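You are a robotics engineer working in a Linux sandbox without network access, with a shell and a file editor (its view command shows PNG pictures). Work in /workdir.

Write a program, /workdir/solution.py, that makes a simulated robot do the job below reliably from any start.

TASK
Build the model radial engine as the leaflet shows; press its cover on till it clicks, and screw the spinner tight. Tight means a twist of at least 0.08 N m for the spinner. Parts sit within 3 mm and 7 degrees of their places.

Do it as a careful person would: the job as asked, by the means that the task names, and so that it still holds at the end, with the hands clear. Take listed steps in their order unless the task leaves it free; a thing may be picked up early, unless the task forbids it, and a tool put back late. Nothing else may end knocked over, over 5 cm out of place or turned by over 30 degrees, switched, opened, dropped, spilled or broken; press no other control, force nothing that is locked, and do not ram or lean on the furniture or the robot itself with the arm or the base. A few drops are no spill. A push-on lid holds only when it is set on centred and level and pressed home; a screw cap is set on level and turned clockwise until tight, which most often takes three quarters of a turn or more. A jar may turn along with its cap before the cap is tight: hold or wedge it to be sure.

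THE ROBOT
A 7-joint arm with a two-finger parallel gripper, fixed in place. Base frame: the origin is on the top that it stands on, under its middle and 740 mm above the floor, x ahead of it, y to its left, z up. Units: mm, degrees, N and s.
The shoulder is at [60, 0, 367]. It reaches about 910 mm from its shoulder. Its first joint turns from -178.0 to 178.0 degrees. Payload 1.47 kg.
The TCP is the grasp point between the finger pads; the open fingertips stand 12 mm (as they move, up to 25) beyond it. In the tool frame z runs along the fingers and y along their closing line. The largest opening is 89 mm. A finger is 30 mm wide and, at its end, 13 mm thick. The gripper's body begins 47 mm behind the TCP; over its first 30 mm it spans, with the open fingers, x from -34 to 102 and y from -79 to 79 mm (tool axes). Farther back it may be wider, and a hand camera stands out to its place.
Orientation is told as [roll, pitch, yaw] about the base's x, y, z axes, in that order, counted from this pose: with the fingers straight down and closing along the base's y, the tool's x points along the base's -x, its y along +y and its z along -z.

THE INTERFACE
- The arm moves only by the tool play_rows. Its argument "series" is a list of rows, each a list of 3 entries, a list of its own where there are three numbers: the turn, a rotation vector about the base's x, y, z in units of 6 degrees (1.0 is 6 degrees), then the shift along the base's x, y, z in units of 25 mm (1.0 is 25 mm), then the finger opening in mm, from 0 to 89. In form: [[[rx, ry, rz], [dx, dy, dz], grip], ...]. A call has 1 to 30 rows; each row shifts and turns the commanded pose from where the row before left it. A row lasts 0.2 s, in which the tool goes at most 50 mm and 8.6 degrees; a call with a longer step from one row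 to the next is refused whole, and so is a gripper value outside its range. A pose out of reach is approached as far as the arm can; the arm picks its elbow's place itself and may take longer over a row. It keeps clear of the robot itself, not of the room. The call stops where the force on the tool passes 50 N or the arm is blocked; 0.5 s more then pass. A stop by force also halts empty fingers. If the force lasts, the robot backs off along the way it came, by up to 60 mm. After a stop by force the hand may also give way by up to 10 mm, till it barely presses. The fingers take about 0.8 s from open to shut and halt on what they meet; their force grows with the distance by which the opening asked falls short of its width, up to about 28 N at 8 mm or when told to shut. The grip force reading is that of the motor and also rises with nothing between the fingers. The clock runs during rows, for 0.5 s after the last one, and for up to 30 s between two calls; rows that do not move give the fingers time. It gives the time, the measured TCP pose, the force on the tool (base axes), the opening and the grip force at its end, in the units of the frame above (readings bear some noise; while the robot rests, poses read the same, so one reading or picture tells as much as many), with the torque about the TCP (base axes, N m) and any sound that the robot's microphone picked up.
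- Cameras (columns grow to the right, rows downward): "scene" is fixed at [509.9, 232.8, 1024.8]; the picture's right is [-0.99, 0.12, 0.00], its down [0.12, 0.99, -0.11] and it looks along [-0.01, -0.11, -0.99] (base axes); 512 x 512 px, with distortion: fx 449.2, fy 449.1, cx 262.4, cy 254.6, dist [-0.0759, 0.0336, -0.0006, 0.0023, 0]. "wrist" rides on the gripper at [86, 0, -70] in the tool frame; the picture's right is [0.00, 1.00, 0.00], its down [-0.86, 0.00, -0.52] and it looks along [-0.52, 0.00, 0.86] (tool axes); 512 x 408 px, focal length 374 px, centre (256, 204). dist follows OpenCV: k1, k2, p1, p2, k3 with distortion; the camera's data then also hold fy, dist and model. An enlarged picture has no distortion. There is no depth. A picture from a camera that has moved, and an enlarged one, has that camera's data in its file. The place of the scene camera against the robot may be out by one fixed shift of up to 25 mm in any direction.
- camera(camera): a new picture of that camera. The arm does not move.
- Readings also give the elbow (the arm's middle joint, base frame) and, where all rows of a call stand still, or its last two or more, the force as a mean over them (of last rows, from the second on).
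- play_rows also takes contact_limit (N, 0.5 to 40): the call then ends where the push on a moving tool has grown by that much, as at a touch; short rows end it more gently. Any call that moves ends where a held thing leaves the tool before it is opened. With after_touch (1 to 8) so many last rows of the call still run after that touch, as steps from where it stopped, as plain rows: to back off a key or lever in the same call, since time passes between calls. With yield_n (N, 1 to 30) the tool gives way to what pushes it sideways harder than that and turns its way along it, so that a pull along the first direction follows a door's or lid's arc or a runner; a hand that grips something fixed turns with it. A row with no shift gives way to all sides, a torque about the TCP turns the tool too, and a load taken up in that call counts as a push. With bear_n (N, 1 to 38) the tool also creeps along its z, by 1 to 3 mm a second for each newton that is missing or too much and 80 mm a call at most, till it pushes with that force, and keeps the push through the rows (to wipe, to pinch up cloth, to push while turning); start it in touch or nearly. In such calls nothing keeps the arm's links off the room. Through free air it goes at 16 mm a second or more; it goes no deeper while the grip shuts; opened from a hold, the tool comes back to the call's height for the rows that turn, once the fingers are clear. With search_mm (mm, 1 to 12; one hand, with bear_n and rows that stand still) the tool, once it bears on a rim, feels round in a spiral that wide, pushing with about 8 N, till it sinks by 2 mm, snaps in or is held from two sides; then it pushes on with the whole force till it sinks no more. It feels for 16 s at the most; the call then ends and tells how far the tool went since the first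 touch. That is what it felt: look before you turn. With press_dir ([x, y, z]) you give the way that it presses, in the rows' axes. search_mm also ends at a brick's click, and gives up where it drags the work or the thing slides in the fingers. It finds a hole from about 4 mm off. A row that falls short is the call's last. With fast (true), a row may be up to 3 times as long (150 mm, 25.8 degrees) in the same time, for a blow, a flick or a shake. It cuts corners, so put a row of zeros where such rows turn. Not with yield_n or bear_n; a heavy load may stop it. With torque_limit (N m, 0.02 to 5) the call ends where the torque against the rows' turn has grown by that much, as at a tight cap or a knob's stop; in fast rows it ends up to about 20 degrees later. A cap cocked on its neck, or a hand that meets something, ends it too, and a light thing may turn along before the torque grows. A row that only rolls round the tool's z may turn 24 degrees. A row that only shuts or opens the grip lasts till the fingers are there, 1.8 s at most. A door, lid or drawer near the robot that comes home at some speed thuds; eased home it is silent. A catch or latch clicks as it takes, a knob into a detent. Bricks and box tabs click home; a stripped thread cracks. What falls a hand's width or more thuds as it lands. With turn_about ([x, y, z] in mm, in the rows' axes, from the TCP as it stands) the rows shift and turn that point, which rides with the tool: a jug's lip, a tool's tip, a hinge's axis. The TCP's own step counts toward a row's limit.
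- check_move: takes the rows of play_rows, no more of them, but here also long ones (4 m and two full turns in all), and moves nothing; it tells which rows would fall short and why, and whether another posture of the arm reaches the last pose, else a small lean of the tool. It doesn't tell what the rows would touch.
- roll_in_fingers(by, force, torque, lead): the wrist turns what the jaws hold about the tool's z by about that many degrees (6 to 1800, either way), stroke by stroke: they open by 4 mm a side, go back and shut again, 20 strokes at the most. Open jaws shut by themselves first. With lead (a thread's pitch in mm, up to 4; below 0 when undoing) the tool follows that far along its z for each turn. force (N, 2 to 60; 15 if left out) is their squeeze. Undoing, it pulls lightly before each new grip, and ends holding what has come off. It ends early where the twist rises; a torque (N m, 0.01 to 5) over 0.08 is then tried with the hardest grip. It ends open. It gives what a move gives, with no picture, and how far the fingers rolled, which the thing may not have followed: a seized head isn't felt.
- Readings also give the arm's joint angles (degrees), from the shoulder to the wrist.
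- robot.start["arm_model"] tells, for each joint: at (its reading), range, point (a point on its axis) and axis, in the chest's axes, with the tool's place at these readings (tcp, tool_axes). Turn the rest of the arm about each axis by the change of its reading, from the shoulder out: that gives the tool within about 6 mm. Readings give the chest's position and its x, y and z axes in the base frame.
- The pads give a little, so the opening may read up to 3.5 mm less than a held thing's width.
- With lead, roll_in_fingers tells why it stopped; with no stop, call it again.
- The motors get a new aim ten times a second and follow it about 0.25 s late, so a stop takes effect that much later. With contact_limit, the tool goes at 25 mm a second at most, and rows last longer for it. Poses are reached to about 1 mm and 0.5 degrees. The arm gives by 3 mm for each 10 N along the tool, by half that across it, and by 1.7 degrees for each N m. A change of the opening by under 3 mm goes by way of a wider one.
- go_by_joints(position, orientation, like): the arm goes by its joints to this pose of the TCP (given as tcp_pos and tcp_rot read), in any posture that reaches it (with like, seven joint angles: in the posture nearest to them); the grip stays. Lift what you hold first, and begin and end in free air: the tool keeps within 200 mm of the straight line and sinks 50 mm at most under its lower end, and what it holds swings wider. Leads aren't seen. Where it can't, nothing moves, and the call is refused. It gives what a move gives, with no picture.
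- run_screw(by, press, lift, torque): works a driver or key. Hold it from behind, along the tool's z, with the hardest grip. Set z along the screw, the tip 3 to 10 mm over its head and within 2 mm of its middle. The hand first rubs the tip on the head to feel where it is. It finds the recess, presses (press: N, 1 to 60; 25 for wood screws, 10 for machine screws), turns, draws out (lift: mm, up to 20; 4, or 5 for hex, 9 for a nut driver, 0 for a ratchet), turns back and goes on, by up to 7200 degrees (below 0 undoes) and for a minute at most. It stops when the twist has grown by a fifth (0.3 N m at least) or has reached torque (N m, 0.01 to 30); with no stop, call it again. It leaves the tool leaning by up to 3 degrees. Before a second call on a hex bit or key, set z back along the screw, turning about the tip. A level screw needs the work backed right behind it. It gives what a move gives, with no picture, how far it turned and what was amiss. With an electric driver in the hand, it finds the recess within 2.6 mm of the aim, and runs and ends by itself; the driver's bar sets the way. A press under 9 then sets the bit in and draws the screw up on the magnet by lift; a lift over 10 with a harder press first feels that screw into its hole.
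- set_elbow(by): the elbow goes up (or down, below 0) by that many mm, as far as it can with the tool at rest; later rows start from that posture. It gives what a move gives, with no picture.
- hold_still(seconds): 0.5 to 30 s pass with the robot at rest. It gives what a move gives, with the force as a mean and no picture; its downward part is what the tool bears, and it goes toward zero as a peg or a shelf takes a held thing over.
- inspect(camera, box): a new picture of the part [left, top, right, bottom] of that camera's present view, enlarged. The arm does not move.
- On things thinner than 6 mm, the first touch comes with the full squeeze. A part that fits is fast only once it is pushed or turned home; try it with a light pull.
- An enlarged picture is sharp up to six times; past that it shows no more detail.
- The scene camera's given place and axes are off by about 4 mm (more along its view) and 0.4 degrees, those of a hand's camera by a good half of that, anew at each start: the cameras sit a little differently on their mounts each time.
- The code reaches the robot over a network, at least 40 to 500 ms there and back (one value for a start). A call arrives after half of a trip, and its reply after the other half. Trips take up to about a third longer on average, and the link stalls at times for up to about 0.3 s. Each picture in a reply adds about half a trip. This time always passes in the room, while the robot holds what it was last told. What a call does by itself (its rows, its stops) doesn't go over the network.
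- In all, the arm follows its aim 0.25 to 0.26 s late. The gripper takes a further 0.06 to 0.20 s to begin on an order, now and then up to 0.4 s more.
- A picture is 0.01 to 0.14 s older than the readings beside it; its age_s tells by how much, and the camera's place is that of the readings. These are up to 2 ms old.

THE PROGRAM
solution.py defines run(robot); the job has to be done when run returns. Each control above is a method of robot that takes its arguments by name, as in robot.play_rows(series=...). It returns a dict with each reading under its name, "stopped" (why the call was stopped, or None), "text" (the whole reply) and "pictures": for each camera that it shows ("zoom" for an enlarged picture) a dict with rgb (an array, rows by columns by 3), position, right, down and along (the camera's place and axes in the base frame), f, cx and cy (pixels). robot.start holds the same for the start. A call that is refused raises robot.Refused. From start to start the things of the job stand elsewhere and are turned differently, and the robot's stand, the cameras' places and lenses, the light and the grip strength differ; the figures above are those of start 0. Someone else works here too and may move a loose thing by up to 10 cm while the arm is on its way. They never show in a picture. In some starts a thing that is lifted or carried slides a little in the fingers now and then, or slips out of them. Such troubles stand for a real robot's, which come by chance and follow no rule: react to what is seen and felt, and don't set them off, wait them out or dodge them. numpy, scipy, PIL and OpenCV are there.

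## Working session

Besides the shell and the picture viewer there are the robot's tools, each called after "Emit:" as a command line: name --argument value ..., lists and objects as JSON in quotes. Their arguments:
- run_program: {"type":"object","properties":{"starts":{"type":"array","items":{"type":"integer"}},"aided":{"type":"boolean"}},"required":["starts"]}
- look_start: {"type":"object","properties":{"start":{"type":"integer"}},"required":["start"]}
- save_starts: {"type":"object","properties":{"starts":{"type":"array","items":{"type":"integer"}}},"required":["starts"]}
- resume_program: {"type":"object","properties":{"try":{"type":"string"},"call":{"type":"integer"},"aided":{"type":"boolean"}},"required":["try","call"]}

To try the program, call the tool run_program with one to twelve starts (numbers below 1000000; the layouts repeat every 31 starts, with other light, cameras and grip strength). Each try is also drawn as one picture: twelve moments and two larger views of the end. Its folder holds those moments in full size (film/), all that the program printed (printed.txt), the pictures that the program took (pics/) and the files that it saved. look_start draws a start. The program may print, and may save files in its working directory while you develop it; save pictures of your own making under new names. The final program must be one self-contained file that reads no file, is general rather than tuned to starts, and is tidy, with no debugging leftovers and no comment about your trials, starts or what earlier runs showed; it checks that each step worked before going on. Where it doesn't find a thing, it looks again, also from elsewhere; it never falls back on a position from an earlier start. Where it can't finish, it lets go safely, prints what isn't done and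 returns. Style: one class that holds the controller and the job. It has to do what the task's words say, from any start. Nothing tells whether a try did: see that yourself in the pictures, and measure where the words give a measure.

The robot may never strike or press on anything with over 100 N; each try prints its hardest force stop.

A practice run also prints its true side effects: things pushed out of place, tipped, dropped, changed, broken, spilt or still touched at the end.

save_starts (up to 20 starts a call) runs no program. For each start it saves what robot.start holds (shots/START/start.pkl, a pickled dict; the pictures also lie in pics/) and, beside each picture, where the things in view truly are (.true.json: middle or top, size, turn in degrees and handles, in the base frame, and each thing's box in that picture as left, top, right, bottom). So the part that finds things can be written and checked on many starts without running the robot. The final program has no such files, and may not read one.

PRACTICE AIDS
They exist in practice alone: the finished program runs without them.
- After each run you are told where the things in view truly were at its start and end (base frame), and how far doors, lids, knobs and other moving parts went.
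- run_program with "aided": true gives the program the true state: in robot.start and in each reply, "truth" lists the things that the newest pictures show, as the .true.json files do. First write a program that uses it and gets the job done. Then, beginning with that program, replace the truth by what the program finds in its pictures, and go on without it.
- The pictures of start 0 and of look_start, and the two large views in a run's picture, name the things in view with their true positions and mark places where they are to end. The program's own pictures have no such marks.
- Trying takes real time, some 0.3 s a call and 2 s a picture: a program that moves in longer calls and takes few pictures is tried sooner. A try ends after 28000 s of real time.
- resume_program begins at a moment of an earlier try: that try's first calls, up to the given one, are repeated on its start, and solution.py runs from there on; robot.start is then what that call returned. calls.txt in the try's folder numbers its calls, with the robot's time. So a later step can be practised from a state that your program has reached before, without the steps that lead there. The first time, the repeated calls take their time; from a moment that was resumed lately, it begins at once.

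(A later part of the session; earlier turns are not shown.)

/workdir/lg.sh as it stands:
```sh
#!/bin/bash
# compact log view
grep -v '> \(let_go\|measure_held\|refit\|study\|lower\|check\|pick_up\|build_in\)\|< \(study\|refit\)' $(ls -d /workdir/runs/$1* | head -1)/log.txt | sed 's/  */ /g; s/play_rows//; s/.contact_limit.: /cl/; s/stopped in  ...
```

```bash
cd /workdir && ./lg.sh 045_start187 170 | grep -v "plan plan\|fit go_in\|{} |\|go_by_joints\|set_posture\|picked w" | awk -F'[][ ]+' '$2>=680 && $2<=960' | head -120; ./lg.sh 045_start187 170 | awk -F'[][ ]+' '$2>=60 && $2<=100' | grep -v "plan plan"
```

```text
[682 1570.2]  3 {cl4} | p [543.5, 133.1, 128.7] F [-0.7, -1.0, -0.6] w 14.3 
[683 1570.2] hfit [-0.68 0.03 0.] [0. 0.01 -0.09] 0.39 [54, 54]
[684 1570.2] fit refit_engine 1 d [-0.58 -0.35 0.] [0. -0. 0.16] m 0.35
[687 1575.7]  12 {cl6} | STOP6 p [544.9, 131.4, 119.2] F [0.0, 0.0, 0.6] w 14.3 
[689 1579.3]  8 {cl6} | p [543.8, 130.8, 108.0] F [1.3, 1.9, 2.8] w 14.3 
[690 1580.6] < lower_onto 0.9807966183442005
[701 1593.3] fit refit_engine 2 d [0.36 0.15 0.] [0. 0. -0.08] m 0.41
[701 1593.3] SEAT [0.34 0.19 0.74] yaw -0.3 tilt 0.3 [0.32] True 0
[701 1593.3] > roll_call
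[701 1593.3] NOTE JOLT [58.6 41.2 0.] [0. 0. -2.36]
[701 1593.3] > fetch small gear
[707 1605.5] locate small gear [666.43 263.59 17.04] yaw -90.2 tilt 87.8 m 0.17 off [-3.7 -6.5 2.07] sunk 0.36 green 0.0
[707 1605.5] tumbled: same
[707 1605.5] > recover
[707 1605.5] > survey
[720 1625.8] > follow_mat 
[720 1625.8] fit refit_engine 6 d [-0.77 0.58 0.] [-0. 0. 1.3] m 0.10
[720 1625.8] fit refit_engine 6 d [-0.53 -0.25 -0.] [-0. 0. 0.2] m 0.51
[720 1625.8] fit refit_engine 6 d [-0.5 -0.19 -0.] [-0. 0. -1.38] m 0.50
[720 1625.8] prope 331,-37 t0 m76; housi 720,212 t1 m54; spinn 388,202 t1 m77; hub p 527,-16 t5 m74; small 608,229 t11 m63; large 617,273 t0 m64
[726 1660.5] locate small gear [607.63 227.34 9.75] yaw 1.0 tilt 0.2 m 0.43 off [0.1 -0.76 -0.02] sunk 0.28 green 0.01
[736 1681.1]  3 {cl4} | p [497.8, 130.5, 126.5] F [0.4, 0.2, 0.2] w 13.8 
[737 1681.1] hfit [-0.33 0.48 0.01] [0. -0. 0.1] 0.41 [36, 36]
[738 1681.1] fit refit_engine 1 d [0.11 0.77 0.] [-0. 0. 0.19] m 0.47
[741 1686.5]  12 {cl6} | STOP7 p [500.1, 130.1, 117.5] F [0.4, -1.3, -0.5] w 13.8 
[743 1690.3]  7 {cl6} | STOP7 p [499.9, 129.8, 107.0] F [-0.7, -1.0, 1.2] w 13.8 
[743 1690.3] < lower_onto 0.4852675941266966
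[754 1702.8] fit refit_engine 2 d [0.15 -0.18 0.] [0. 0. 0.] m 0.45
[754 1702.8] SEAT [-0.47 0.03 0.33] yaw -0.2 tilt 0.6 [0.32] True 0
[754 1702.8] > roll_call
[754 1702.8] > fetch large gear
[763 1717.7] locate large gear [617.23 273.12 0.34] yaw 1.3 tilt 0.2 m 0.38 off [0.51 0.3 0.17] sunk -0.29 green 0.0
[763 1717.7] tumbled: same
[772 1745.1] !! build_in RuntimeError('the arm was stopped (stopped in row 9: the held thing left the tool; the commanded pose is now the measured one)') w 7.8 [553.5, 15
[772 1745.1] > recover
[772 1745.1] > survey
[785 1755.3] > follow_mat 
[785 1755.3] prope 331,-37 t0 m74; housi 719,212 t1 m49; spinn 388,203 t1 m79; large 597,231 t8 m75; hub p 527,-16 t4 m71
[785 1755.3] > search_engine large gear
[791 1777.2] fit refit_engine 2 d [0.18 0.06 0.] [0. 0. 0.05] m 0.41
[791 1777.2] NOTE lumps large gear [array([4., -15., 74.]), array([14., -50., 45.])] [14643, 43954]
[797 1786.9] best tumbled [502.86 132.7 66.37] yaw -1.4 tilt 25.7 0.3
[803 1802.6] best tumbled [475.33 102.41 33.85] yaw -7.5 tilt 83.6 0.66
[803 1802.6] !! search_engine error("OpenCV(4.12.0) /io/opencv/modules/imgproc/src/imgwarp.cpp:1703: error: (-215:Assertion failed) !_map1.empty() in function 'remap'\n")
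[803 1802.6] !! recover error("OpenCV(4.12.0) /io/opencv/modules/imgproc/src/imgwarp.cpp:1703: error: (-215:Assertion failed) !_map1.empty() in function 'remap'\n") w 88.
[803 1802.6] > recover
[803 1802.6] > survey
[816 1822.6] > follow_mat 
[816 1822.6] prope 330,-36 t0 m71; housi 719,213 t1 m60; hub p 526,-15 t3 m92; spinn 387,201 t0 m82; large 596,230 t2 m60
[816 1822.6] > search_engine large gear
[822 1843.8] fit refit_engine 2 d [-0.04 -0.03 0.] [0. 0. 0.03] m 0.40
[822 1843.8] NOTE lumps large gear [array([5., -15., 74.]), array([14., -49., 45.])] [12387, 42036]
[828 1853.1] best tumbled [501.71 128.31 63.74] yaw -0.9 tilt 14.1 0.52
[834 1870.3] best tumbled [475.26 102.21 31.3] yaw -5.9 tilt 83.2 0.66
[834 1870.3] NOTE stranded [42.19 17.67 -22.75] yaw -174.7 tilt 83.6 [0.45] False 0.84
[834 1870.3] NOTE no more plans_for large gear [477.85 102.33 52.76] yaw 5.7 tilt 83.5 t3.8
[840 1889.3] locate large gear [597. 230.08 10.28] yaw -0.9 tilt 0.4 m 0.38 off [1.03 -0.16 0.09] sunk -0.22 green 0.0
[840 1889.3] tumbled: same
[850 1917.8]  2 {cl4} | p [519.4, 120.8, 163.3] F [-0.2, 0.2, -0.2] w 18.3 
[851 1917.8] hfit [-0.38 0.46 -0.] [0. -0.01 -0.01] 0.44 [56, 56]
[852 1917.8] fit refit_engine 1 d [-0.35 0.15 0.] [0. 0. -0.04] m 0.48
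[856 1927.4]  21 {cl6} | p [520.4, 120.8, 114.4] F [-0.2, -1.4, 0.7] w 18.3 
[856 1927.4] < lower_onto -0.7429718865500234
[867 1940.4] fit refit_engine 2 d [0.24 -0.17 0.] [0. 0. -0.02] m 0.37
[867 1940.4] SEAT [-0.16 -0.01 0.5] yaw -0.4 tilt 0.2 [0.26] True 0
[867 1940.4] > roll_call
[867 1940.4] > fetch housing
[867 1940.4] > recover
[867 1940.4] > survey
[880 1955.8] > follow_mat 
[880 1955.8] prope 331,-37 t0 m75; housi 719,212 t1 m54; hub p 527,-16 t8 m86; spinn 388,201 t0 m81
[886 1976.4] locate housing [719.96 213.56 9.56] yaw -5.5 tilt 0.2 m 0.55 off [0.59 1.11 -0.27] sunk 0.55 green 0.01
[893 1989.4] NOTE JOLT [-87.44 -24.15 0.] [0. 0. -4.62]
[896 1994.0]  2 {cl4} | p [429.2, 95.3, 162.6] F [-0.1, 0.8, 0.3] w 57.6 
[897 1994.0] hfit [-1.53 -0.56 0.36] [-0.2 0.44 -0.02] 0.06 [12, 16]
[898 1994.0] fit refit_engine 1 d [-0.09 0.18 -0.] [0. -0. -0.01] m 0.03
[902 1999.7]  1 {cl4} | p [405.1, 88.9, 372.7] F [0.5, -0.4, -0.6] w 57.6 
[903 1999.7] > follow_mat 
[903 1999.7] fit refit_engine 1 d [2.19 -0.28 0.] [0. 0. 0.94] m 0.09
[903 1999.7] fit refit_engine 1 d [0.04 -0.27 -0.] [-0. -0. -0.62] m 0.56
[903 1999.7] fit refit_engine 1 d [0.01 -0.26 -0.] [0. 0. 0.41] m 0.56
[903 1999.7] !! build_in RuntimeError('the crankcase is not where it was') w 57.6 [405.1, 88.9, 372.7]
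[903 1999.7] > recover
[903 1999.7] > put_down
[903 1999.7] > stage 
[906 2013.1]  3 {cl4} | p [610.6, -8.8, 57.1] F [-0.4, 0.1, 0.0] w 57.6 
[907 2013.1] NOTE slid measure_held True
[907 2013.1] hfit [0.07 0.43 3.87] [-0.05 -0.54 0.03] 0.09 [17, 105]
[908 2017.8]  17 {cl6} | p [611.6, -7.7, 33.9] F [-1.8, -1.0, 5.3] w 57.6 
[909 2019.2] < lower_onto 1.135653014503621
[918 2030.0] locate housing [611.86 -5.92 9.9] yaw -1.3 tilt 0.2 m 0.67 off [-0.84 2.38 -0.07] sunk 0.2 green 0.01
[918 2030.0] tumbled: same
[928 2060.8]  2 {cl4} | p [520.0, 121.2, 159.0] F [0.2, -0.1, -0.2] w 57.6 
[929 2060.8] hfit [-0.2 0.1 0.04] [-0.01 0.08 -0.02] 0.57 [111, 123]
[930 2060.8] fit refit_engine 1 d [-0.58 -0.29 0.] [0. -0. 0.55] m 0.46
[932 2069.4]  26 {cl6} | p [519.7, 120.2, 99.3] F [-1.3, -0.5, 2.8] w 57.6 
[932 2069.4] < lower_onto 0.36923891290307154
[943 2082.9] fit refit_engine 2 d [0.35 -0.09 -0.] [0. -0. 0.59] m 0.24
[943 2082.9] SEAT [-0.44 -0.09 0.14] yaw 0.2 tilt 0.6 [0.45] True 0
[943 2082.9] > roll_call
[943 2082.9] > fetch propeller
[949 2095.4] locate propeller [330.18 -36.73 9.76] yaw 0.3 tilt 0.4 m 0.75 off [1.12 -3.37 0.55] sunk 0.32 green 0.0
[959 2115.1]  2 {cl4} | p [519.6, 121.2, 161.6] F [0.4, -0.4, 0.5] w 24.0 
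[960 2115.1] hfit [-0.47 0.72 -0.] [-0.01 0. 0.24] 0.5 [115, 116, 35, 51, 55, 56, 53, 58, 52]
[66 127.8] locate exhaust ring [738.01 54.08 10.2] yaw 135.7 tilt 0.1 m 0.63 off [0.04 -3.46 0.21] sunk -0.11 green 0.0
[66 127.8] tumbled: same
[69 158.4] fit go_in 1 d [0.3 0.17 0.] [-0.19 -0.11 0.02] m 0.51
[69 158.4] fit go_in 3 d [0.02 0.01 0.05] [-0.23 0.01 -0.01] m 0.60
[72 165.1]  2 {} | p [692.9, 97.8, 37.5] F [0.1, 0.0, 0.8] w 14.0 mean force: [-0.13, -0.08, -0.09]
[73 167.6] picked w 14.0 [-15 56 33 81 -34 54 -109]
[73 167.6] NOTE JOLT [-74.73 -21.82 0.] [0. 0. -1.29]
[76 176.5]  4 {cl4} | STOP4 p [507.2, 96.9, 110.0] F [-0.6, -0.3, 1.1] w 14.0 
[77 176.5] NOTE slid measure_held True
[77 176.5] hfit [0.03 0.14 -2.76] [-0.06 -2.57 0.11] 0.23 [18, 23, 16]
[78 176.5] fit refit_engine 1 d [-0.07 -0.76 0.] [0. -0. -0.09] m 0.07
[82 182.8]  1 {cl4} | p [418.4, 92.3, 373.5] F [-0.7, 0.0, -0.6] w 14.0 
[83 182.8] > follow_mat 
[83 182.8] fit refit_engine 1 d [0.64 -1.72 0.] [-0. 0. -0.84] m 0.08
[83 182.8] fit refit_engine 1 d [0.57 -0.47 -0.] [0. -0. 0.21] m 0.40
[83 182.8] fit refit_engine 1 d [0.57 0.48 -0.] [0. -0. -1.66] m 0.40
[83 182.8] !! build_in RuntimeError('the crankcase is not where it was') w 14.0 [418.4, 92.3, 373.5]
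[83 182.8] > recover
[83 182.8] > put_down
[83 182.8] > stage 
[86 195.5]  4 {cl4} | p [723.0, -3.2, 58.1] F [0.7, -0.4, 0.4] w 14.0 
[87 195.5] hfit [-0.78 -0.49 -0.05] [-0.01 -0.01 0.01] 0.4 [33, 33, 19]
[88 199.8]  15 {cl6} | p [724.7, -4.5, 39.1] F [-0.6, 0.5, 2.4] w 14.0 
[89 201.1]  3 {} | p [724.2, -4.2, 39.2] F [1.1, -0.8, 1.7] w 14.0 mean force: [0.8, 0.06, 2.51]
[89 201.1] < lower_onto 2.81644528763295
[98 214.7] locate exhaust ring [743.54 58.03 10.15] yaw 74.8 tilt 0.0 m 0.66 off [4.74 0.7 0.14] sunk -0.11 green 0.0
[98 214.7] tumbled: same
```

```bash
cd /workdir && wc -l src/*.py && cat src/m_job.py
```

```text
   161 src/a_geom.py
   100 src/b_kit.py
   241 src/c_vision.py
   175 src/d_hand.py
   269 src/e_find.py
   279 src/f_grasp.py
   733 src/m_job.py
  1958 total
# ---------------------------------------------------------------- the job

ATTEMPTS = 30
TIGHT, PITCH = 0.12, 1.1  # the twist (N m) that the spinner is screwed to, and its thread


class EngineBuilder:
    def __init__(self, robot):
        self.robot = robot
        self.kit = build_kit()
        self.case = shape(crankcase_solids(), 2.5)
        self.arm = arm_of(robot.start)
        self.fastened = set()
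        self.note(robot.start)
        self.aim, self.opening = self.hand, FULL_OPENING
        self.lens = robot.start["pictures"]["wrist"]
        self.mount = inverse(self.hand) @ camera_pose(self.lens)
        self.camera_error = np.zeros(6)
        self.desk = self.mat = self.engine = self.leaflet = self.posts = self.sights = None
        self.held = self.handled = self.refuge = None
        self.loose, self.built, self.doubted, self.surveys = [], [], [], 0
        self.tried, self.unreached = [], []

    # ---- moving

    def note(self, reply):
        self.reply, self.hand = reply, pose_of(reply["tcp_pos"], reply["tcp_rot"])
        if re.search("heard.*(snap|click)", reply["text"]) and self.handled is self.kit["cover"]:
            self.fastened.add("cover")
        return reply

    def rows_through(self, poses):
        return [[(rotvec_between(a, b) / 6).tolist(), ((b - a)[:3, 3] / 25).tolist(), float(self.opening)]
                for a, b in zip([self.aim] + poses, poses)]

    def play(self, poses, **options):
        """Run the hand through the poses; gives the reason if it was stopped on the way."""
        for first in range(0, len(poses), 30):
            batch = poses[first:first + 30]
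            reply = self.note(self.robot.play_rows(series=self.rows_through(batch), **options))
            reason = reply["stopped"] or ("out of reach" in reply["text"] and "out of reach")
            self.aim = self.hand if reason else batch[-1]
            if reason:
                return reason
        return None

    def glide(self, poses, **options):
        """A move through free air, ending at rest, where the arm's standing error is taken into account."""
        reason = self.play(poses + poses[-1:], **options)
        if reason:
            raise RuntimeError(f"the arm was stopped ({reason})")
        self.aim = nudged(self.aim, 0.75 * np.r_[(self.hand - self.aim)[:3, 3], rotvec_between(self.aim, self.hand)])

    def steer(self, goal):
        """A short move that is corrected until the hand really stands at the goal."""
        for _ in range(3):
            self.glide(line(self.aim, goal, 5), contact_limit=6)
            if distance(self.hand[:3, 3], goal[:3, 3]) < 0.8:
                break

    def carried_points(self):
        points = hand_points(round(self.opening), round(min(self.opening + 10, FULL_OPENING)))
        return points if self.held is None else np.vstack([points, apply(self.held.pose, self.held.part.rough.points)])

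    def route(self, goal):
        """Up, round the base no higher than it takes to clear everything, and down to the goal."""
        start, end = polar(self.aim), polar(goal)
        end[1] = start[1] + wrap(end[1] - start[1])
        way = np.linspace(start, end, 25)
        if distance(self.aim[:2, 3], goal[:2, 3]) > 8 or turn_between(self.aim, goal) > 8:
            hands, heights = np.array([from_polar(q) for q in way]), np.maximum(widened(self.heights(), 8), MAT_TOP + 22)
            needed = ndimage.maximum_filter1d(way[:, 2] + 25 - hand_clearance(heights, hands, self.carried_points()), 5)
            apart = np.linalg.norm(hands[:, None, :2, 3] - hands[:, :2, 3], axis=2)
            way[:, 2] = np.maximum(way[:, 2], (needed - 0.5 * apart).max(1))
        stations = np.vstack([start, way, end])
        corners = [from_polar(q) for q in stations]
        marks = np.cumsum([0] + [max(distance(a[:3, 3], b[:3, 3]) / 36, turn_between(a, b) / 7.5) + 1e-6
                                 for a, b in zip(corners, corners[1:])])
        stops = np.r_[np.linspace(0, marks[-1], int(marks[-1]) + 2)[1:], max(marks[-1] - 0.2, 0.8 * marks[-1])]
        stops = stops if self.held is None else np.r_[stops, marks[-2]]
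        return [from_polar([np.interp(stop, marks, column) for column in stations.T]) for stop in np.sort(stops)]

    def in_reach(self, route, then):
        chosen = [route[k] for k in np.unique(np.linspace(0, len(route) - 1, 30 - len(then)).round().astype(int))] + list(then)
        return "fall short" not in self.robot.check_move(series=self.rows_through(chosen))["text"]

    def narrow(self):
        """Whether the elbow would meet the wall behind the leaflet if it swung out."""
        return apply(inverse(self.desk), SHOULDER)[0] + ELBOW_SWING + ELBOW_RADIUS > WALL_X

    def strain(self, hands):
        """The arm's strain, which is infinite also where the elbow may swing into the wall or the hand has failed to go."""
        barred = self.narrow() & (unfolding(hands) < FOLDED) | resembles(hands, self.unreached, 40)
        return np.where(barred, np.inf, strain(hands))

    def elbow_room(self, poses):
        """How far the elbow would stay from the wall on the way through the poses."""
        path = apply(inverse(self.desk), elbow_path(self.arm, self.reply["joint angles"], poses))
        return WALL_X - ELBOW_RADIUS - path[:, 0].max()

    def travel(self, goal, then=()):
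        """Go to a goal from which the arm can also go on to the poses in then; false if it is out of reach.
        With a part in the fingers, the way down to it ends at any touch."""
        twist = max(abs(self.reply["joint angles"][2]), abs(self.reply["joint angles"][4]))
        route = self.route(goal)
        if self.narrow() and unfolding(np.array([*route, *then])).min() < min(FOLDED, unfolding(self.aim)) - 6:
            return False
        cramped = self.elbow_room([*route, *then]) < 60
        if cramped or (twist > 65 and self.held is None) or not self.in_reach(route, then):
            if twist < 12 and not cramped:
                return False
            self.set_posture(goal)
            route = self.route(goal)
            if self.elbow_room([*route, *then]) < 25 or not self.in_reach(route, then):
                return False
        descent = [pose for pose in route if self.held is not None and distance(pose[:2, 3], goal[:2, 3]) < 0.1][1:]
        self.glide(route[:len(route) - len(descent)])
        self.play(descent, contact_limit=4)
        return True

    def rise(self, height, most, **options):
        self.play(line(self.aim, shift(Z * np.clip(height - self.aim[2, 3], 0, most)) @ self.aim, 20), **options)

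    def set_posture(self, goal):
        """Go by the joints to a place high over the goal, so that the elbow ends up on top and the wrist untwisted."""
        def high_over(pose):
            radius, bearing, *_, spin = polar(pose)
            return np.array([np.clip(radius, 360, 520), bearing, 340, 0, 0, spin])

        self.rise(260, 70)
        self.glide(line(self.aim, from_polar(high_over(self.aim)), 30))
        place = high_over(goal)
        pose = from_polar(place)
        orientation = Rotation.from_matrix((pose @ FINGERS_DOWN)[:3, :3]).as_euler("xyz", degrees=True)
        with contextlib.suppress(self.robot.Refused):
            self.note(self.robot.go_by_joints(position=pose[:3, 3].tolist(), orientation=orientation.tolist(),
                                              like=[place[1], -10, 0, 125, 0, 55, 180 - place[5]]))
            self.aim = pose

    # ---- what is where

    def due(self):
        """The names of the parts that are still to be built in, in their order."""
        built = [item.part.name for item in self.built]
        return [name for k, name in enumerate(ORDER) if ORDER[:k].count(name) >= built.count(name)]

    def assembly(self, without=None):
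        """The engine as far as it is built, as (pose, shape) pairs."""
        parts = [(self.engine @ item.pose, item.part.model) for item in self.built if item is not without]
        return [(self.engine, self.case)] + parts

    def fixtures(self):
        return self.assembly() + [(self.mat, FRAME), (self.leaflet, LEAFLET)]

    def heights(self, without=None):
        loose = [(item.pose, item.part.model) for item in self.loose if item is not without]
        return height_map([(self.mat, MAT), (self.mat, RAILS), (self.desk, WALL)] + self.fixtures() + loose)

    def room(self, item=None):
        """Height maps with and without a loose part, widened by some margins."""
        return Record(all=margin_maps(self.heights()), rest=margin_maps(self.heights(item)), strain=self.strain, seating={})

    # ---- looking

    def photo(self, box, others=()):
        """An enlarged picture from the hand's camera; the fingers and the (pose, shape) pairs in others may hide things."""
        picture = self.robot.inspect(camera="wrist", box=[int(v) for v in box])["pictures"]["zoom"]
        return screened(make_view(picture, self.camera_error, finger_faces(self.hand, self.reply["width"])), others)

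    def close_up(self, centre, radius, others=()):
        """An enlarged picture of the ball round centre."""
        local = apply(inverse(self.hand @ self.mount), centre)
        size = np.array(self.lens["rgb"].shape[1::-1])
        middle = local[:2] / local[2] * self.lens["f"] + (self.lens["cx"], self.lens["cy"])
        span = size * np.clip(2 * radius * self.lens["f"] / local[2] / size[1], 1 / 6, 1)
        corner = np.clip(middle - span / 2, 0, size - span)
        return self.photo(np.r_[corner, corner + span], others)

    def sighting(self, target, way, slant, reach, above=10.0):
        """The hand's pose with the camera at reach from target, on its side toward the heading way,
        slant degrees off the vertical; the target shows that many degrees above the picture's middle."""
        ray = self.mount[:3, :3] @ apply(turn(X * above), Z)
        pitch = np.degrees(np.arctan2(-ray[0], ray[2])) - slant
        hand = turn(Z * (way + 180)) @ turn(Y * pitch) @ FINGERS_DOWN
        return shift(target - apply(hand, self.mount[:3, 3] + ray * reach)) @ hand

    def overhead(self, frame, reach):
        return self.sighting(apply(frame, Z * CASE_TOP), heading(frame[:3, 3] - SHOULDER), 5, reach)

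    def measure_case(self, frame, attempt):
        """Find the crankcase near the mat's frame, and with it the hand camera's place on its mount; gives the match."""
        centre = apply(frame, Z * CASE_TOP)
        bearing = heading(centre - SHOULDER) + (0, 15, -15)[attempt]
        view = self.close_up(centre, 125 + 35 * attempt)
        guesses = [frame @ turn(Z * (quarter + off)) for quarter in range(0, 360, 90) for off in range(-6, 7, 3)]
        poses = search(self.case, guesses, [view], centre, 50 + 30 * attempt, 1.5)
        self.engine, _ = best_of(fit(self.case, pose, [view], prior=(pose, UPRIGHT)) for pose in poses)
        self.desk, self.mat, self.leaflet = self.engine, self.engine, self.engine @ shift(200, 0, -MAT_TOP)
        centre, pictures = apply(self.engine, Z * CASE_TOP), [view.picture]
        for way, slant, reach in ((-100, 30, 200), (-30, 40, 170), (30, 10, 190), (100, 30, 220)):
            if self.travel(self.sighting(centre, bearing + way, slant, reach)):
                pictures.append(self.close_up(centre, 68).picture)
        pose, error = rough_mounting(self.case, self.engine, centre, pictures)
        self.engine, self.camera_error, match = calibrate(self.case, pose, error, pictures)
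        self.desk = self.mat = self.engine
        return match

    def find_engine(self):
        """Find the mat, then the crankcase on it, and choose two viewpoints for watching over the work."""
        size = self.robot.start["pictures"]["scene"]["rgb"].shape[1::-1]
        views = [make_view(self.robot.inspect(camera="scene", box=[0, 0, *size])["pictures"]["zoom"])]
        for attempt in range(3):
            frame = find_mat(views)
            overhead = self.overhead(frame, 330 + 50 * attempt)
            self.set_posture(overhead)
            self.glide(line(self.aim, overhead, 30))
            views.append(make_view(self.robot.camera(camera="wrist")["pictures"]["wrist"]))
            if self.measure_case(frame, attempt) > 0.3:
                centre = apply(self.engine, Z * 50)
                self.posts = [self.sighting(centre, heading(centre - SHOULDER) + way, 22, 290, 6) for way in (-60, 60)]
                self.sights = self.look_at_engine()[0]
                return
        raise RuntimeError("the crankcase is not found")

    def look_at_engine(self, centre=None, radius=0):
        """Pictures of the whole engine from its two viewpoints, and enlarged ones of the ball round centre."""
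        wholes, details, self.opening = [None, None], [], FULL_OPENING
        for k in np.argsort([turn_between(self.aim, post) for post in self.posts]):
            if not self.travel(self.posts[k]):
                raise RuntimeError("the engine's viewpoint is out of reach")
            wholes[k] = self.close_up(apply(self.engine, Z * 50), 105)
            details += [self.close_up(centre, radius, self.assembly())] if radius else []
        self.refit_engine(wholes)
        for view in wholes:
            view.engine = self.engine
        return wholes, details

    def survey(self):
        """Look over the mat and the table round it, strip by strip, for the leaflet and the parts still to be built in."""
        along = self.mat[:3, 1] * np.sign(self.mat[:3, 1] @ (self.mat[:3, 3] - SHOULDER))
        across, further = ((25, 0), (25, 0), (-40, 45), (90, -30))[self.surveys % 4]
        self.rise(200, 70)
        views, self.opening, self.surveys = [], FULL_OPENING, self.surveys + 1
        for strip, slant in ((-1, 20), (0, 3), (1, -5)):
            target = apply(self.mat, X * across) + along * (255 * strip + further)
            self.travel(self.sighting(target, heading(along), slant, 440))
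            views += [self.photo((left, 0, left + 351, 280)) for left in (0, 161)]
        self.follow_mat(views)
        plan = make_plan(views, self.mat)
        if (leaflet := find_leaflet(plan, self.mat)) is not None:
            self.leaflet = leaflet
        due = self.due()
        wanted = [(part, due.count(name)) for name, part in self.kit.items() if name in due]
        found = find_parts(views, plan, self.mat, self.fixtures() + [(np.eye(4), STAND)], wanted, self.doubted)
        for item in self.loose:
            if (sum(other.part is item.part for other in found) < due.count(item.part.name)
                    and all(distance(item.middle, other.middle) > 15 for other in found)):
                item.studied = False
                found.append(item)
        self.loose = found

    def follow_mat(self, views):
        """If views from high up show that the mat has been moved, find the engine in its new place."""
< truncated lines 273-452 >
...turn(Z * yaw) for yaw in range(-6, 7, 2)], views, apply(near, Z * 40), 20, 1.0, 2)
            pose, match = best_of([(pose, 1.2 * match), *map(fitted, poses)])
        self.engine, motion = pose, pose @ inverse(self.mat)
        if distance(pose[:3, 3], self.mat[:3, 3]) > 4 or turn_between(pose, self.mat) > 3:
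            for item in self.loose:
                if off_mat(apply(inverse(self.mat), item.middle)) < 0:
                    item.pose, item.middle, item.studied = motion @ item.pose, apply(motion, item.middle), False
            self.mat, self.posts = pose, [motion @ post for post in self.posts]
        return match

    def shortfall(self, target):
        return (self.hand @ self.held.pose)[2, 3] - target[2, 3]

    def lower_onto(self, target, entry, slack=2.0):
        """Lower the held part, slowly where it enters (at that height) and arrives. Where it is held up, press lightly and
        move the way it is pushed; if it rests on a ledge, lift it and try again beside. Gives how far it stopped short."""
        aside, stalls, held_up = np.zeros(3), 0, False

        def hand(short):
            return shift(aside + Z * short) @ target @ inverse(self.held.pose)

        for _ in range(24):
            before = self.shortfall(target)
            on_ledge = before > 5
            if held_up:
                self.play(([hand(before + 1.5)] * 2 if stalls and on_ledge else []) + [hand(before - 2.3)] * 3)
                force = np.array(self.reply.get("mean force", self.reply["ft_force"]))
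                push = force * (1, 1, 0) * (np.linalg.norm(force[:2]) > 0.8)
                held_up = force[2] > 2.5 or self.shortfall(target) < 3
                stalls = stalls + 1 if held_up and self.shortfall(target) > before - 0.8 else 0
                aside += 0.17 * push
                if stalls and on_ledge:
                    aside += 0.6 * (unit(push) if push.any() else level(137.5 * stalls))
            else:
                poses = [self.aim]
                for short, step in ((entry - target[2, 3] - 8, 1.5), (3, 3), (-0.8, 1.5)):
                    if -1 < short < (poses[-1] @ self.held.pose)[2, 3] - target[2, 3]:
                        poses += line(poses[-1], hand(short), step)
                self.play(poses[1:], contact_limit=6)
                held_up = True
            if self.shortfall(target) < (slack if stalls else 0.9) or stalls > (5 if on_ledge else 3) or not self.holding():
                break
        return self.shortfall(target)

    def let_go(self):
        """Open the fingers and take them straight up, clear of the part."""
        self.play([self.hand])
        self.set_fingers(self.held.width + RELEASE, 2)
        self.held = self.refuge = None
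        free, clear = (shift(Z * rise) @ self.aim for rise in (12, max(45, MAT_TOP + SHAFT_TOP + 32 - self.aim[2, 3])))
        self.play(line(self.aim, free, 4) + line(free, clear, 15))

    def carry(self, above, berth):
        """Take the held part to the pose above its berth."""
        grasp = inverse(self.held.pose)
        if not self.travel(above @ grasp, [berth @ grasp]):
            self.unreached.append(berth @ grasp)
            raise RuntimeError(f"the place for the {self.held.part.name} is out of reach")

    def stage(self, plan):
        """Set the held part down on the mat, to take it anew."""
        part, berth = self.held.part, plan.berth
        self.carry(shift(Z * 20) @ berth, berth)
        self.measure_held()
        self.lower_onto(berth, berth[2, 3] + 8, 10)
        self.let_go()
        self.loose.append(Record(part=part, pose=plan.settled, middle=apply(plan.settled, part.middle), studied=False))

    def build_in(self, berth):
        """Take the held part to its seat, push it home and let go."""
        part, seat = self.held.part, inverse(self.engine) @ berth
        entry = MAT_TOP + ENTRY_HEIGHT.get(part.name, SHAFT_TOP)

        def above(gap):
            return shift(Z * (entry + gap - berth[2, 3])) @ self.engine @ seat @ inverse(self.held.pose)

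        self.carry(above(9) @ self.held.pose, berth)
        for attempt in range(6):
            self.refuge = above(9)
            slid, seated = self.measure_held(), berth @ inverse(self.held.pose)
            if slid and (strain(seated) == np.inf or hand_clearance(self.heights(), seated, self.carried_points()[:600]) < -1):
                raise RuntimeError(f"the {part.name} has slid in the fingers")
            if self.refit_engine([self.close_up(apply(self.engine, Z * 60), 62)]) < 0.15:
                self.refuge = None
                self.rise(200, 120)
                self.travel(self.overhead(self.mat, 400))
                self.follow_mat([self.photo((0, 0, 512, 408))])
                raise RuntimeError("the crankcase is not where it was")
            aside = shift(level(90 * attempt) * 0.8 * (attempt > 1))
            self.steer(aside @ above(4))
            short = self.lower_onto(aside @ self.engine @ seat, entry)
            if short < (9 if part.name in ("cover", "spinner") else 3) and (part.name != "cover" or self.press_cover()):
                break
            self.glide(line(self.aim, above(9), 4))
        else:
            raise RuntimeError(f"the {part.name} does not go in")
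        if part.name == "spinner":
            self.screw_spinner()
        self.let_go()
        self.check_seat(part, shift(Z * (SEAT_HEIGHT[part.name] - seat[2, 3])) @ seat)

    def press_cover(self):
        """Press the cover home, harder and harder; true when it has clicked."""
        for _ in range(14):
            self.play([shift(-Z * 1.2) @ self.aim])
            if self.reply["ft_force"][2] > (12 if "cover" in self.fastened else 38):
                break
        return "cover" in self.fastened

    def roll(self, degrees):
        """Turn the spinner on its thread; gives how far the fingers rolled."""
        torque, lead = (TIGHT, PITCH) if degrees > 0 else (2.5 * TIGHT, -PITCH)
        self.note(self.robot.roll_in_fingers(by=degrees, force=15, torque=torque, lead=lead))
        self.aim = self.hand
        return abs(self.reply.get("fingers rolled", degrees))

    def screw_spinner(self):
        """Take the spinner along its axis and turn it until it is tight; undo it if it binds too early."""
        height = (self.hand @ self.held.pose)[2, 3] + 2.5 + fingertip(self.held.width)
        coaxial = shift(*self.engine[:2, 3], height) @ turn(Z * (heading(self.hand[:3, 1]) - 90)) @ FINGERS_DOWN
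        if distance(coaxial[:2, 3], self.hand[:2, 3]) > 1.2 or angle(self.hand[:3, 2], -Z) > 1.5:
            self.play([self.hand])
            self.set_fingers(self.held.width + 10, 2)
            self.glide(line(self.aim, shift(Z * 8) @ self.aim, 4) + line(shift(Z * 8) @ self.aim, shift(Z * 8) @ coaxial, 4))
            self.steer(coaxial)
        self.refuge, rolled = shift(Z * 40) @ self.hand, 0
        for _ in range(5):
            rolled += self.roll(720)
            if "rose to the torque" in self.reply["text"] and rolled > 400:
                self.fastened.add("spinner")
                return
            if "rose to the torque" in self.reply["text"]:
                break
        self.roll(-min(rolled + 180, 1800))
        self.set_fingers(self.held.width + 10, 2)
        raise RuntimeError("the spinner is not tight")

    def accept(self, part, pose, wholes):
        """Count a part that was seen in that pose as built in if it sits in a free seat, or is fast already."""
        seats = self.seats(part)
        seat = min(seats.poses[seats.costs == 0], key=lambda seat: np.abs(apply(seat - pose, 30 * np.eye(3))).sum())
        sits = (distance(apply(pose, part.middle), apply(seat, part.middle)) < 2.4 and angle(pose[:3, 2], Z) < 5.5
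                and (not part.period or angle(pose[:3, 0], seat[:3, 0]) < 5.5))
        if part.name != self.due()[0] or not (part.name in self.fastened if part.name in ("cover", "spinner") else sits):
            return False
        if part.name == "cover":
            seat = seat @ turn(Z * heading((inverse(seat) @ pose)[:3, 0]))
        self.built.append(Record(part=part, pose=inverse(self.engine) @ seat))
        self.sights, self.handled = wholes, None
        return True

    def check_seat(self, part, seat):
        """Look at a part that was just let go in the engine."""
        wholes, views = self.look_at_engine(apply(self.engine @ seat, part.middle), part.radius + 12)
        guesses = [shift(Z * rise) @ self.engine @ seat for rise in (0, 3, 6, 9)]
        guesses += [guesses[0] @ turn(Z * yaw) for yaw in (-18, -12, -6, 6, 12, 18) if part.period in (120, 180)]
        belief = np.diag([3, 3, 0.1, 0.3, 0.3, 0.05])
        pose, match = best_of(fit(part.model, guess, views, prior=(guess, belief)) for guess in guesses)
        if not ((match > 0.6 * part.match or part.name in self.fastened) and self.accept(part, pose, wholes)):
            raise RuntimeError(f"the {part.name} does not sit in its place")

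    def roll_call(self):
        """Take a closer look at any part that no longer shows in its seat, and strike it off if it is gone."""
        for item in self.built[:-1]:
            pose, views = self.engine @ item.pose, [screened(view, self.assembly(item)) for view in self.sights]
            match = fit(item.part.model, pose, views, FINE, (pose, np.diag([3, 3, 3, 1, 1, 1])))[1]
            if 0 < match < 0.65 * item.part.match and item.part.name not in self.fastened:
                self.built = [other for other in self.built if other is not item]
                try:
                    self.check_seat(item.part, item.pose)
                except RuntimeError as trouble:
                    print(f"{trouble}; looking for it")
                    self.survey()

    # ---- the order of work

    def options(self, part):
        """Loose parts, each with a way to plan for it: any on the engine, then those of that kind, then their neighbours."""
        for item in self.loose:
            if distance(item.middle[:2], self.engine[:2, 3]) < 70:
                yield item, plans_for if item.part is part else staging_plans
        items = [item for item in self.loose if item.part is part]
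        items.sort(key=lambda item: (item.pose[2, 2] < 0.9, abs(polar(item.pose)[0] - 480)))
        for planner in (plans_for, skewed_plans, push_plans):
            yield from ((item, planner) for item in items)
        for item in items:
            near = [other for other in self.loose if 0 < distance(other.middle, item.middle) < 90 + other.part.radius]
            near.sort(key=lambda other: distance(other.middle, item.middle))
            yield from ((other, staging_plans) for other in near[:3])

    def reach_for(self, part):
        """Measure a loose part, plan for it and go to it."""
        for item, planner in self.options(part):
            if not item.studied and not self.study(item):
                self.doubted.append(item.middle)
                self.forget(item)
                raise RuntimeError(f"the {item.part.name} is not where it was")
            plans = planner(item.part, item.pose, self.seats(item.part), self.room(item), self.mat)
            fresh = (plan for plan in plans if not resembles(plan.pick.hand, self.tried, 7))
            for plan in itertools.islice(fresh, 6):
                pick, self.opening = plan.pick, plan.pick.opening
                self.tried.append(pick.hand)
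                raised = shift(Z * pick.lift) @ pick.hand
                if self.travel(pick.hover, [pick.hand, raised, *line(raised, pick.hover, 20)]):
                    return item, plan
        self.tried, self.unreached = [], []
        raise RuntimeError(f"no {part.name} can be taken")

    def put_down(self):
        """Set the held part down on the mat, however it sits in the fingers."""
        part, room = self.held.part, self.room()
        pick = Record(grasp=inverse(self.held.pose), width=self.held.width, cost=0.0)
        plans = set_downs(part, pick, lyings_of(part, self.hand @ self.held.pose, room, self.mat), room)
        plan = min(plans, key=lambda plan: plan.cost, default=None)
        if plan is None:
            raise RuntimeError(f"there is no room to put the {part.name} down")
        self.stage(plan)

    def free_hand(self):
        """Back off from where the hand is at work, and put down whatever is still between the fingers."""
        if self.refuge is not None:
            self.play(line(self.aim, self.refuge, 6))
            self.refuge = None
        if self.held is not None and self.reply["width"] > self.opening + 3:
            self.held.width = self.reply["width"]
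            self.put_down()
            return True
        self.held = None
        return False

    def recover(self):
        """After a step that failed: free the hand, or else look at everything anew."""
        if not self.free_hand():
            self.survey()
            if self.handled is not None:
                self.search_engine(self.handled)

    def step(self, part):
        """One move toward building in a part: a push, a change of grasp on the mat, or the way to its seat."""
        item, plan = self.reach_for(part)
        if plan.action == "push":
            self.push(item, plan)
            return
        self.pick_up(item, plan.pick)
        if plan.action == "seat":
            self.build_in(plan.berth)
        else:
            self.stage(plan)

    def fetch(self, name):
        """Build in one part of that name."""
        self.tried, self.unreached, failed, count = [], [], False, len(self.built)
        for _ in range(ATTEMPTS):
            try:
                if failed:
                    self.recover()
                else:
                    self.step(self.kit[name])
                failed = False
            except Exception as trouble:
                print(f"{trouble}; trying again")
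                failed = True
            if len(self.built) > count:
                return
        raise RuntimeError(f"the {name} could not be built in")

    def give_up(self, trouble):
        """Say what is left undone, let go of anything held and take the hand clear."""
        print(f"Stopped: {trouble}. Not built in: {', '.join(self.due())}.")
        try:
            self.free_hand()
        except (RuntimeError, self.robot.Refused):
            if self.held is not None:
                self.play(line(self.aim, shift(-Z * self.aim[2, 3]) @ self.aim, 3), contact_limit=4)
                self.let_go()
        self.rise(220, 120, contact_limit=6)

    def build(self):
        try:
            self.find_engine()
            self.survey()
            while self.due():
                self.roll_call()
                self.fetch(self.due()[0])
            print("The engine is built, its cover has clicked and its spinner is tight.")
        except (RuntimeError, self.robot.Refused) as trouble:
            self.give_up(trouble)


def run(robot):
    EngineBuilder(robot).build()
```

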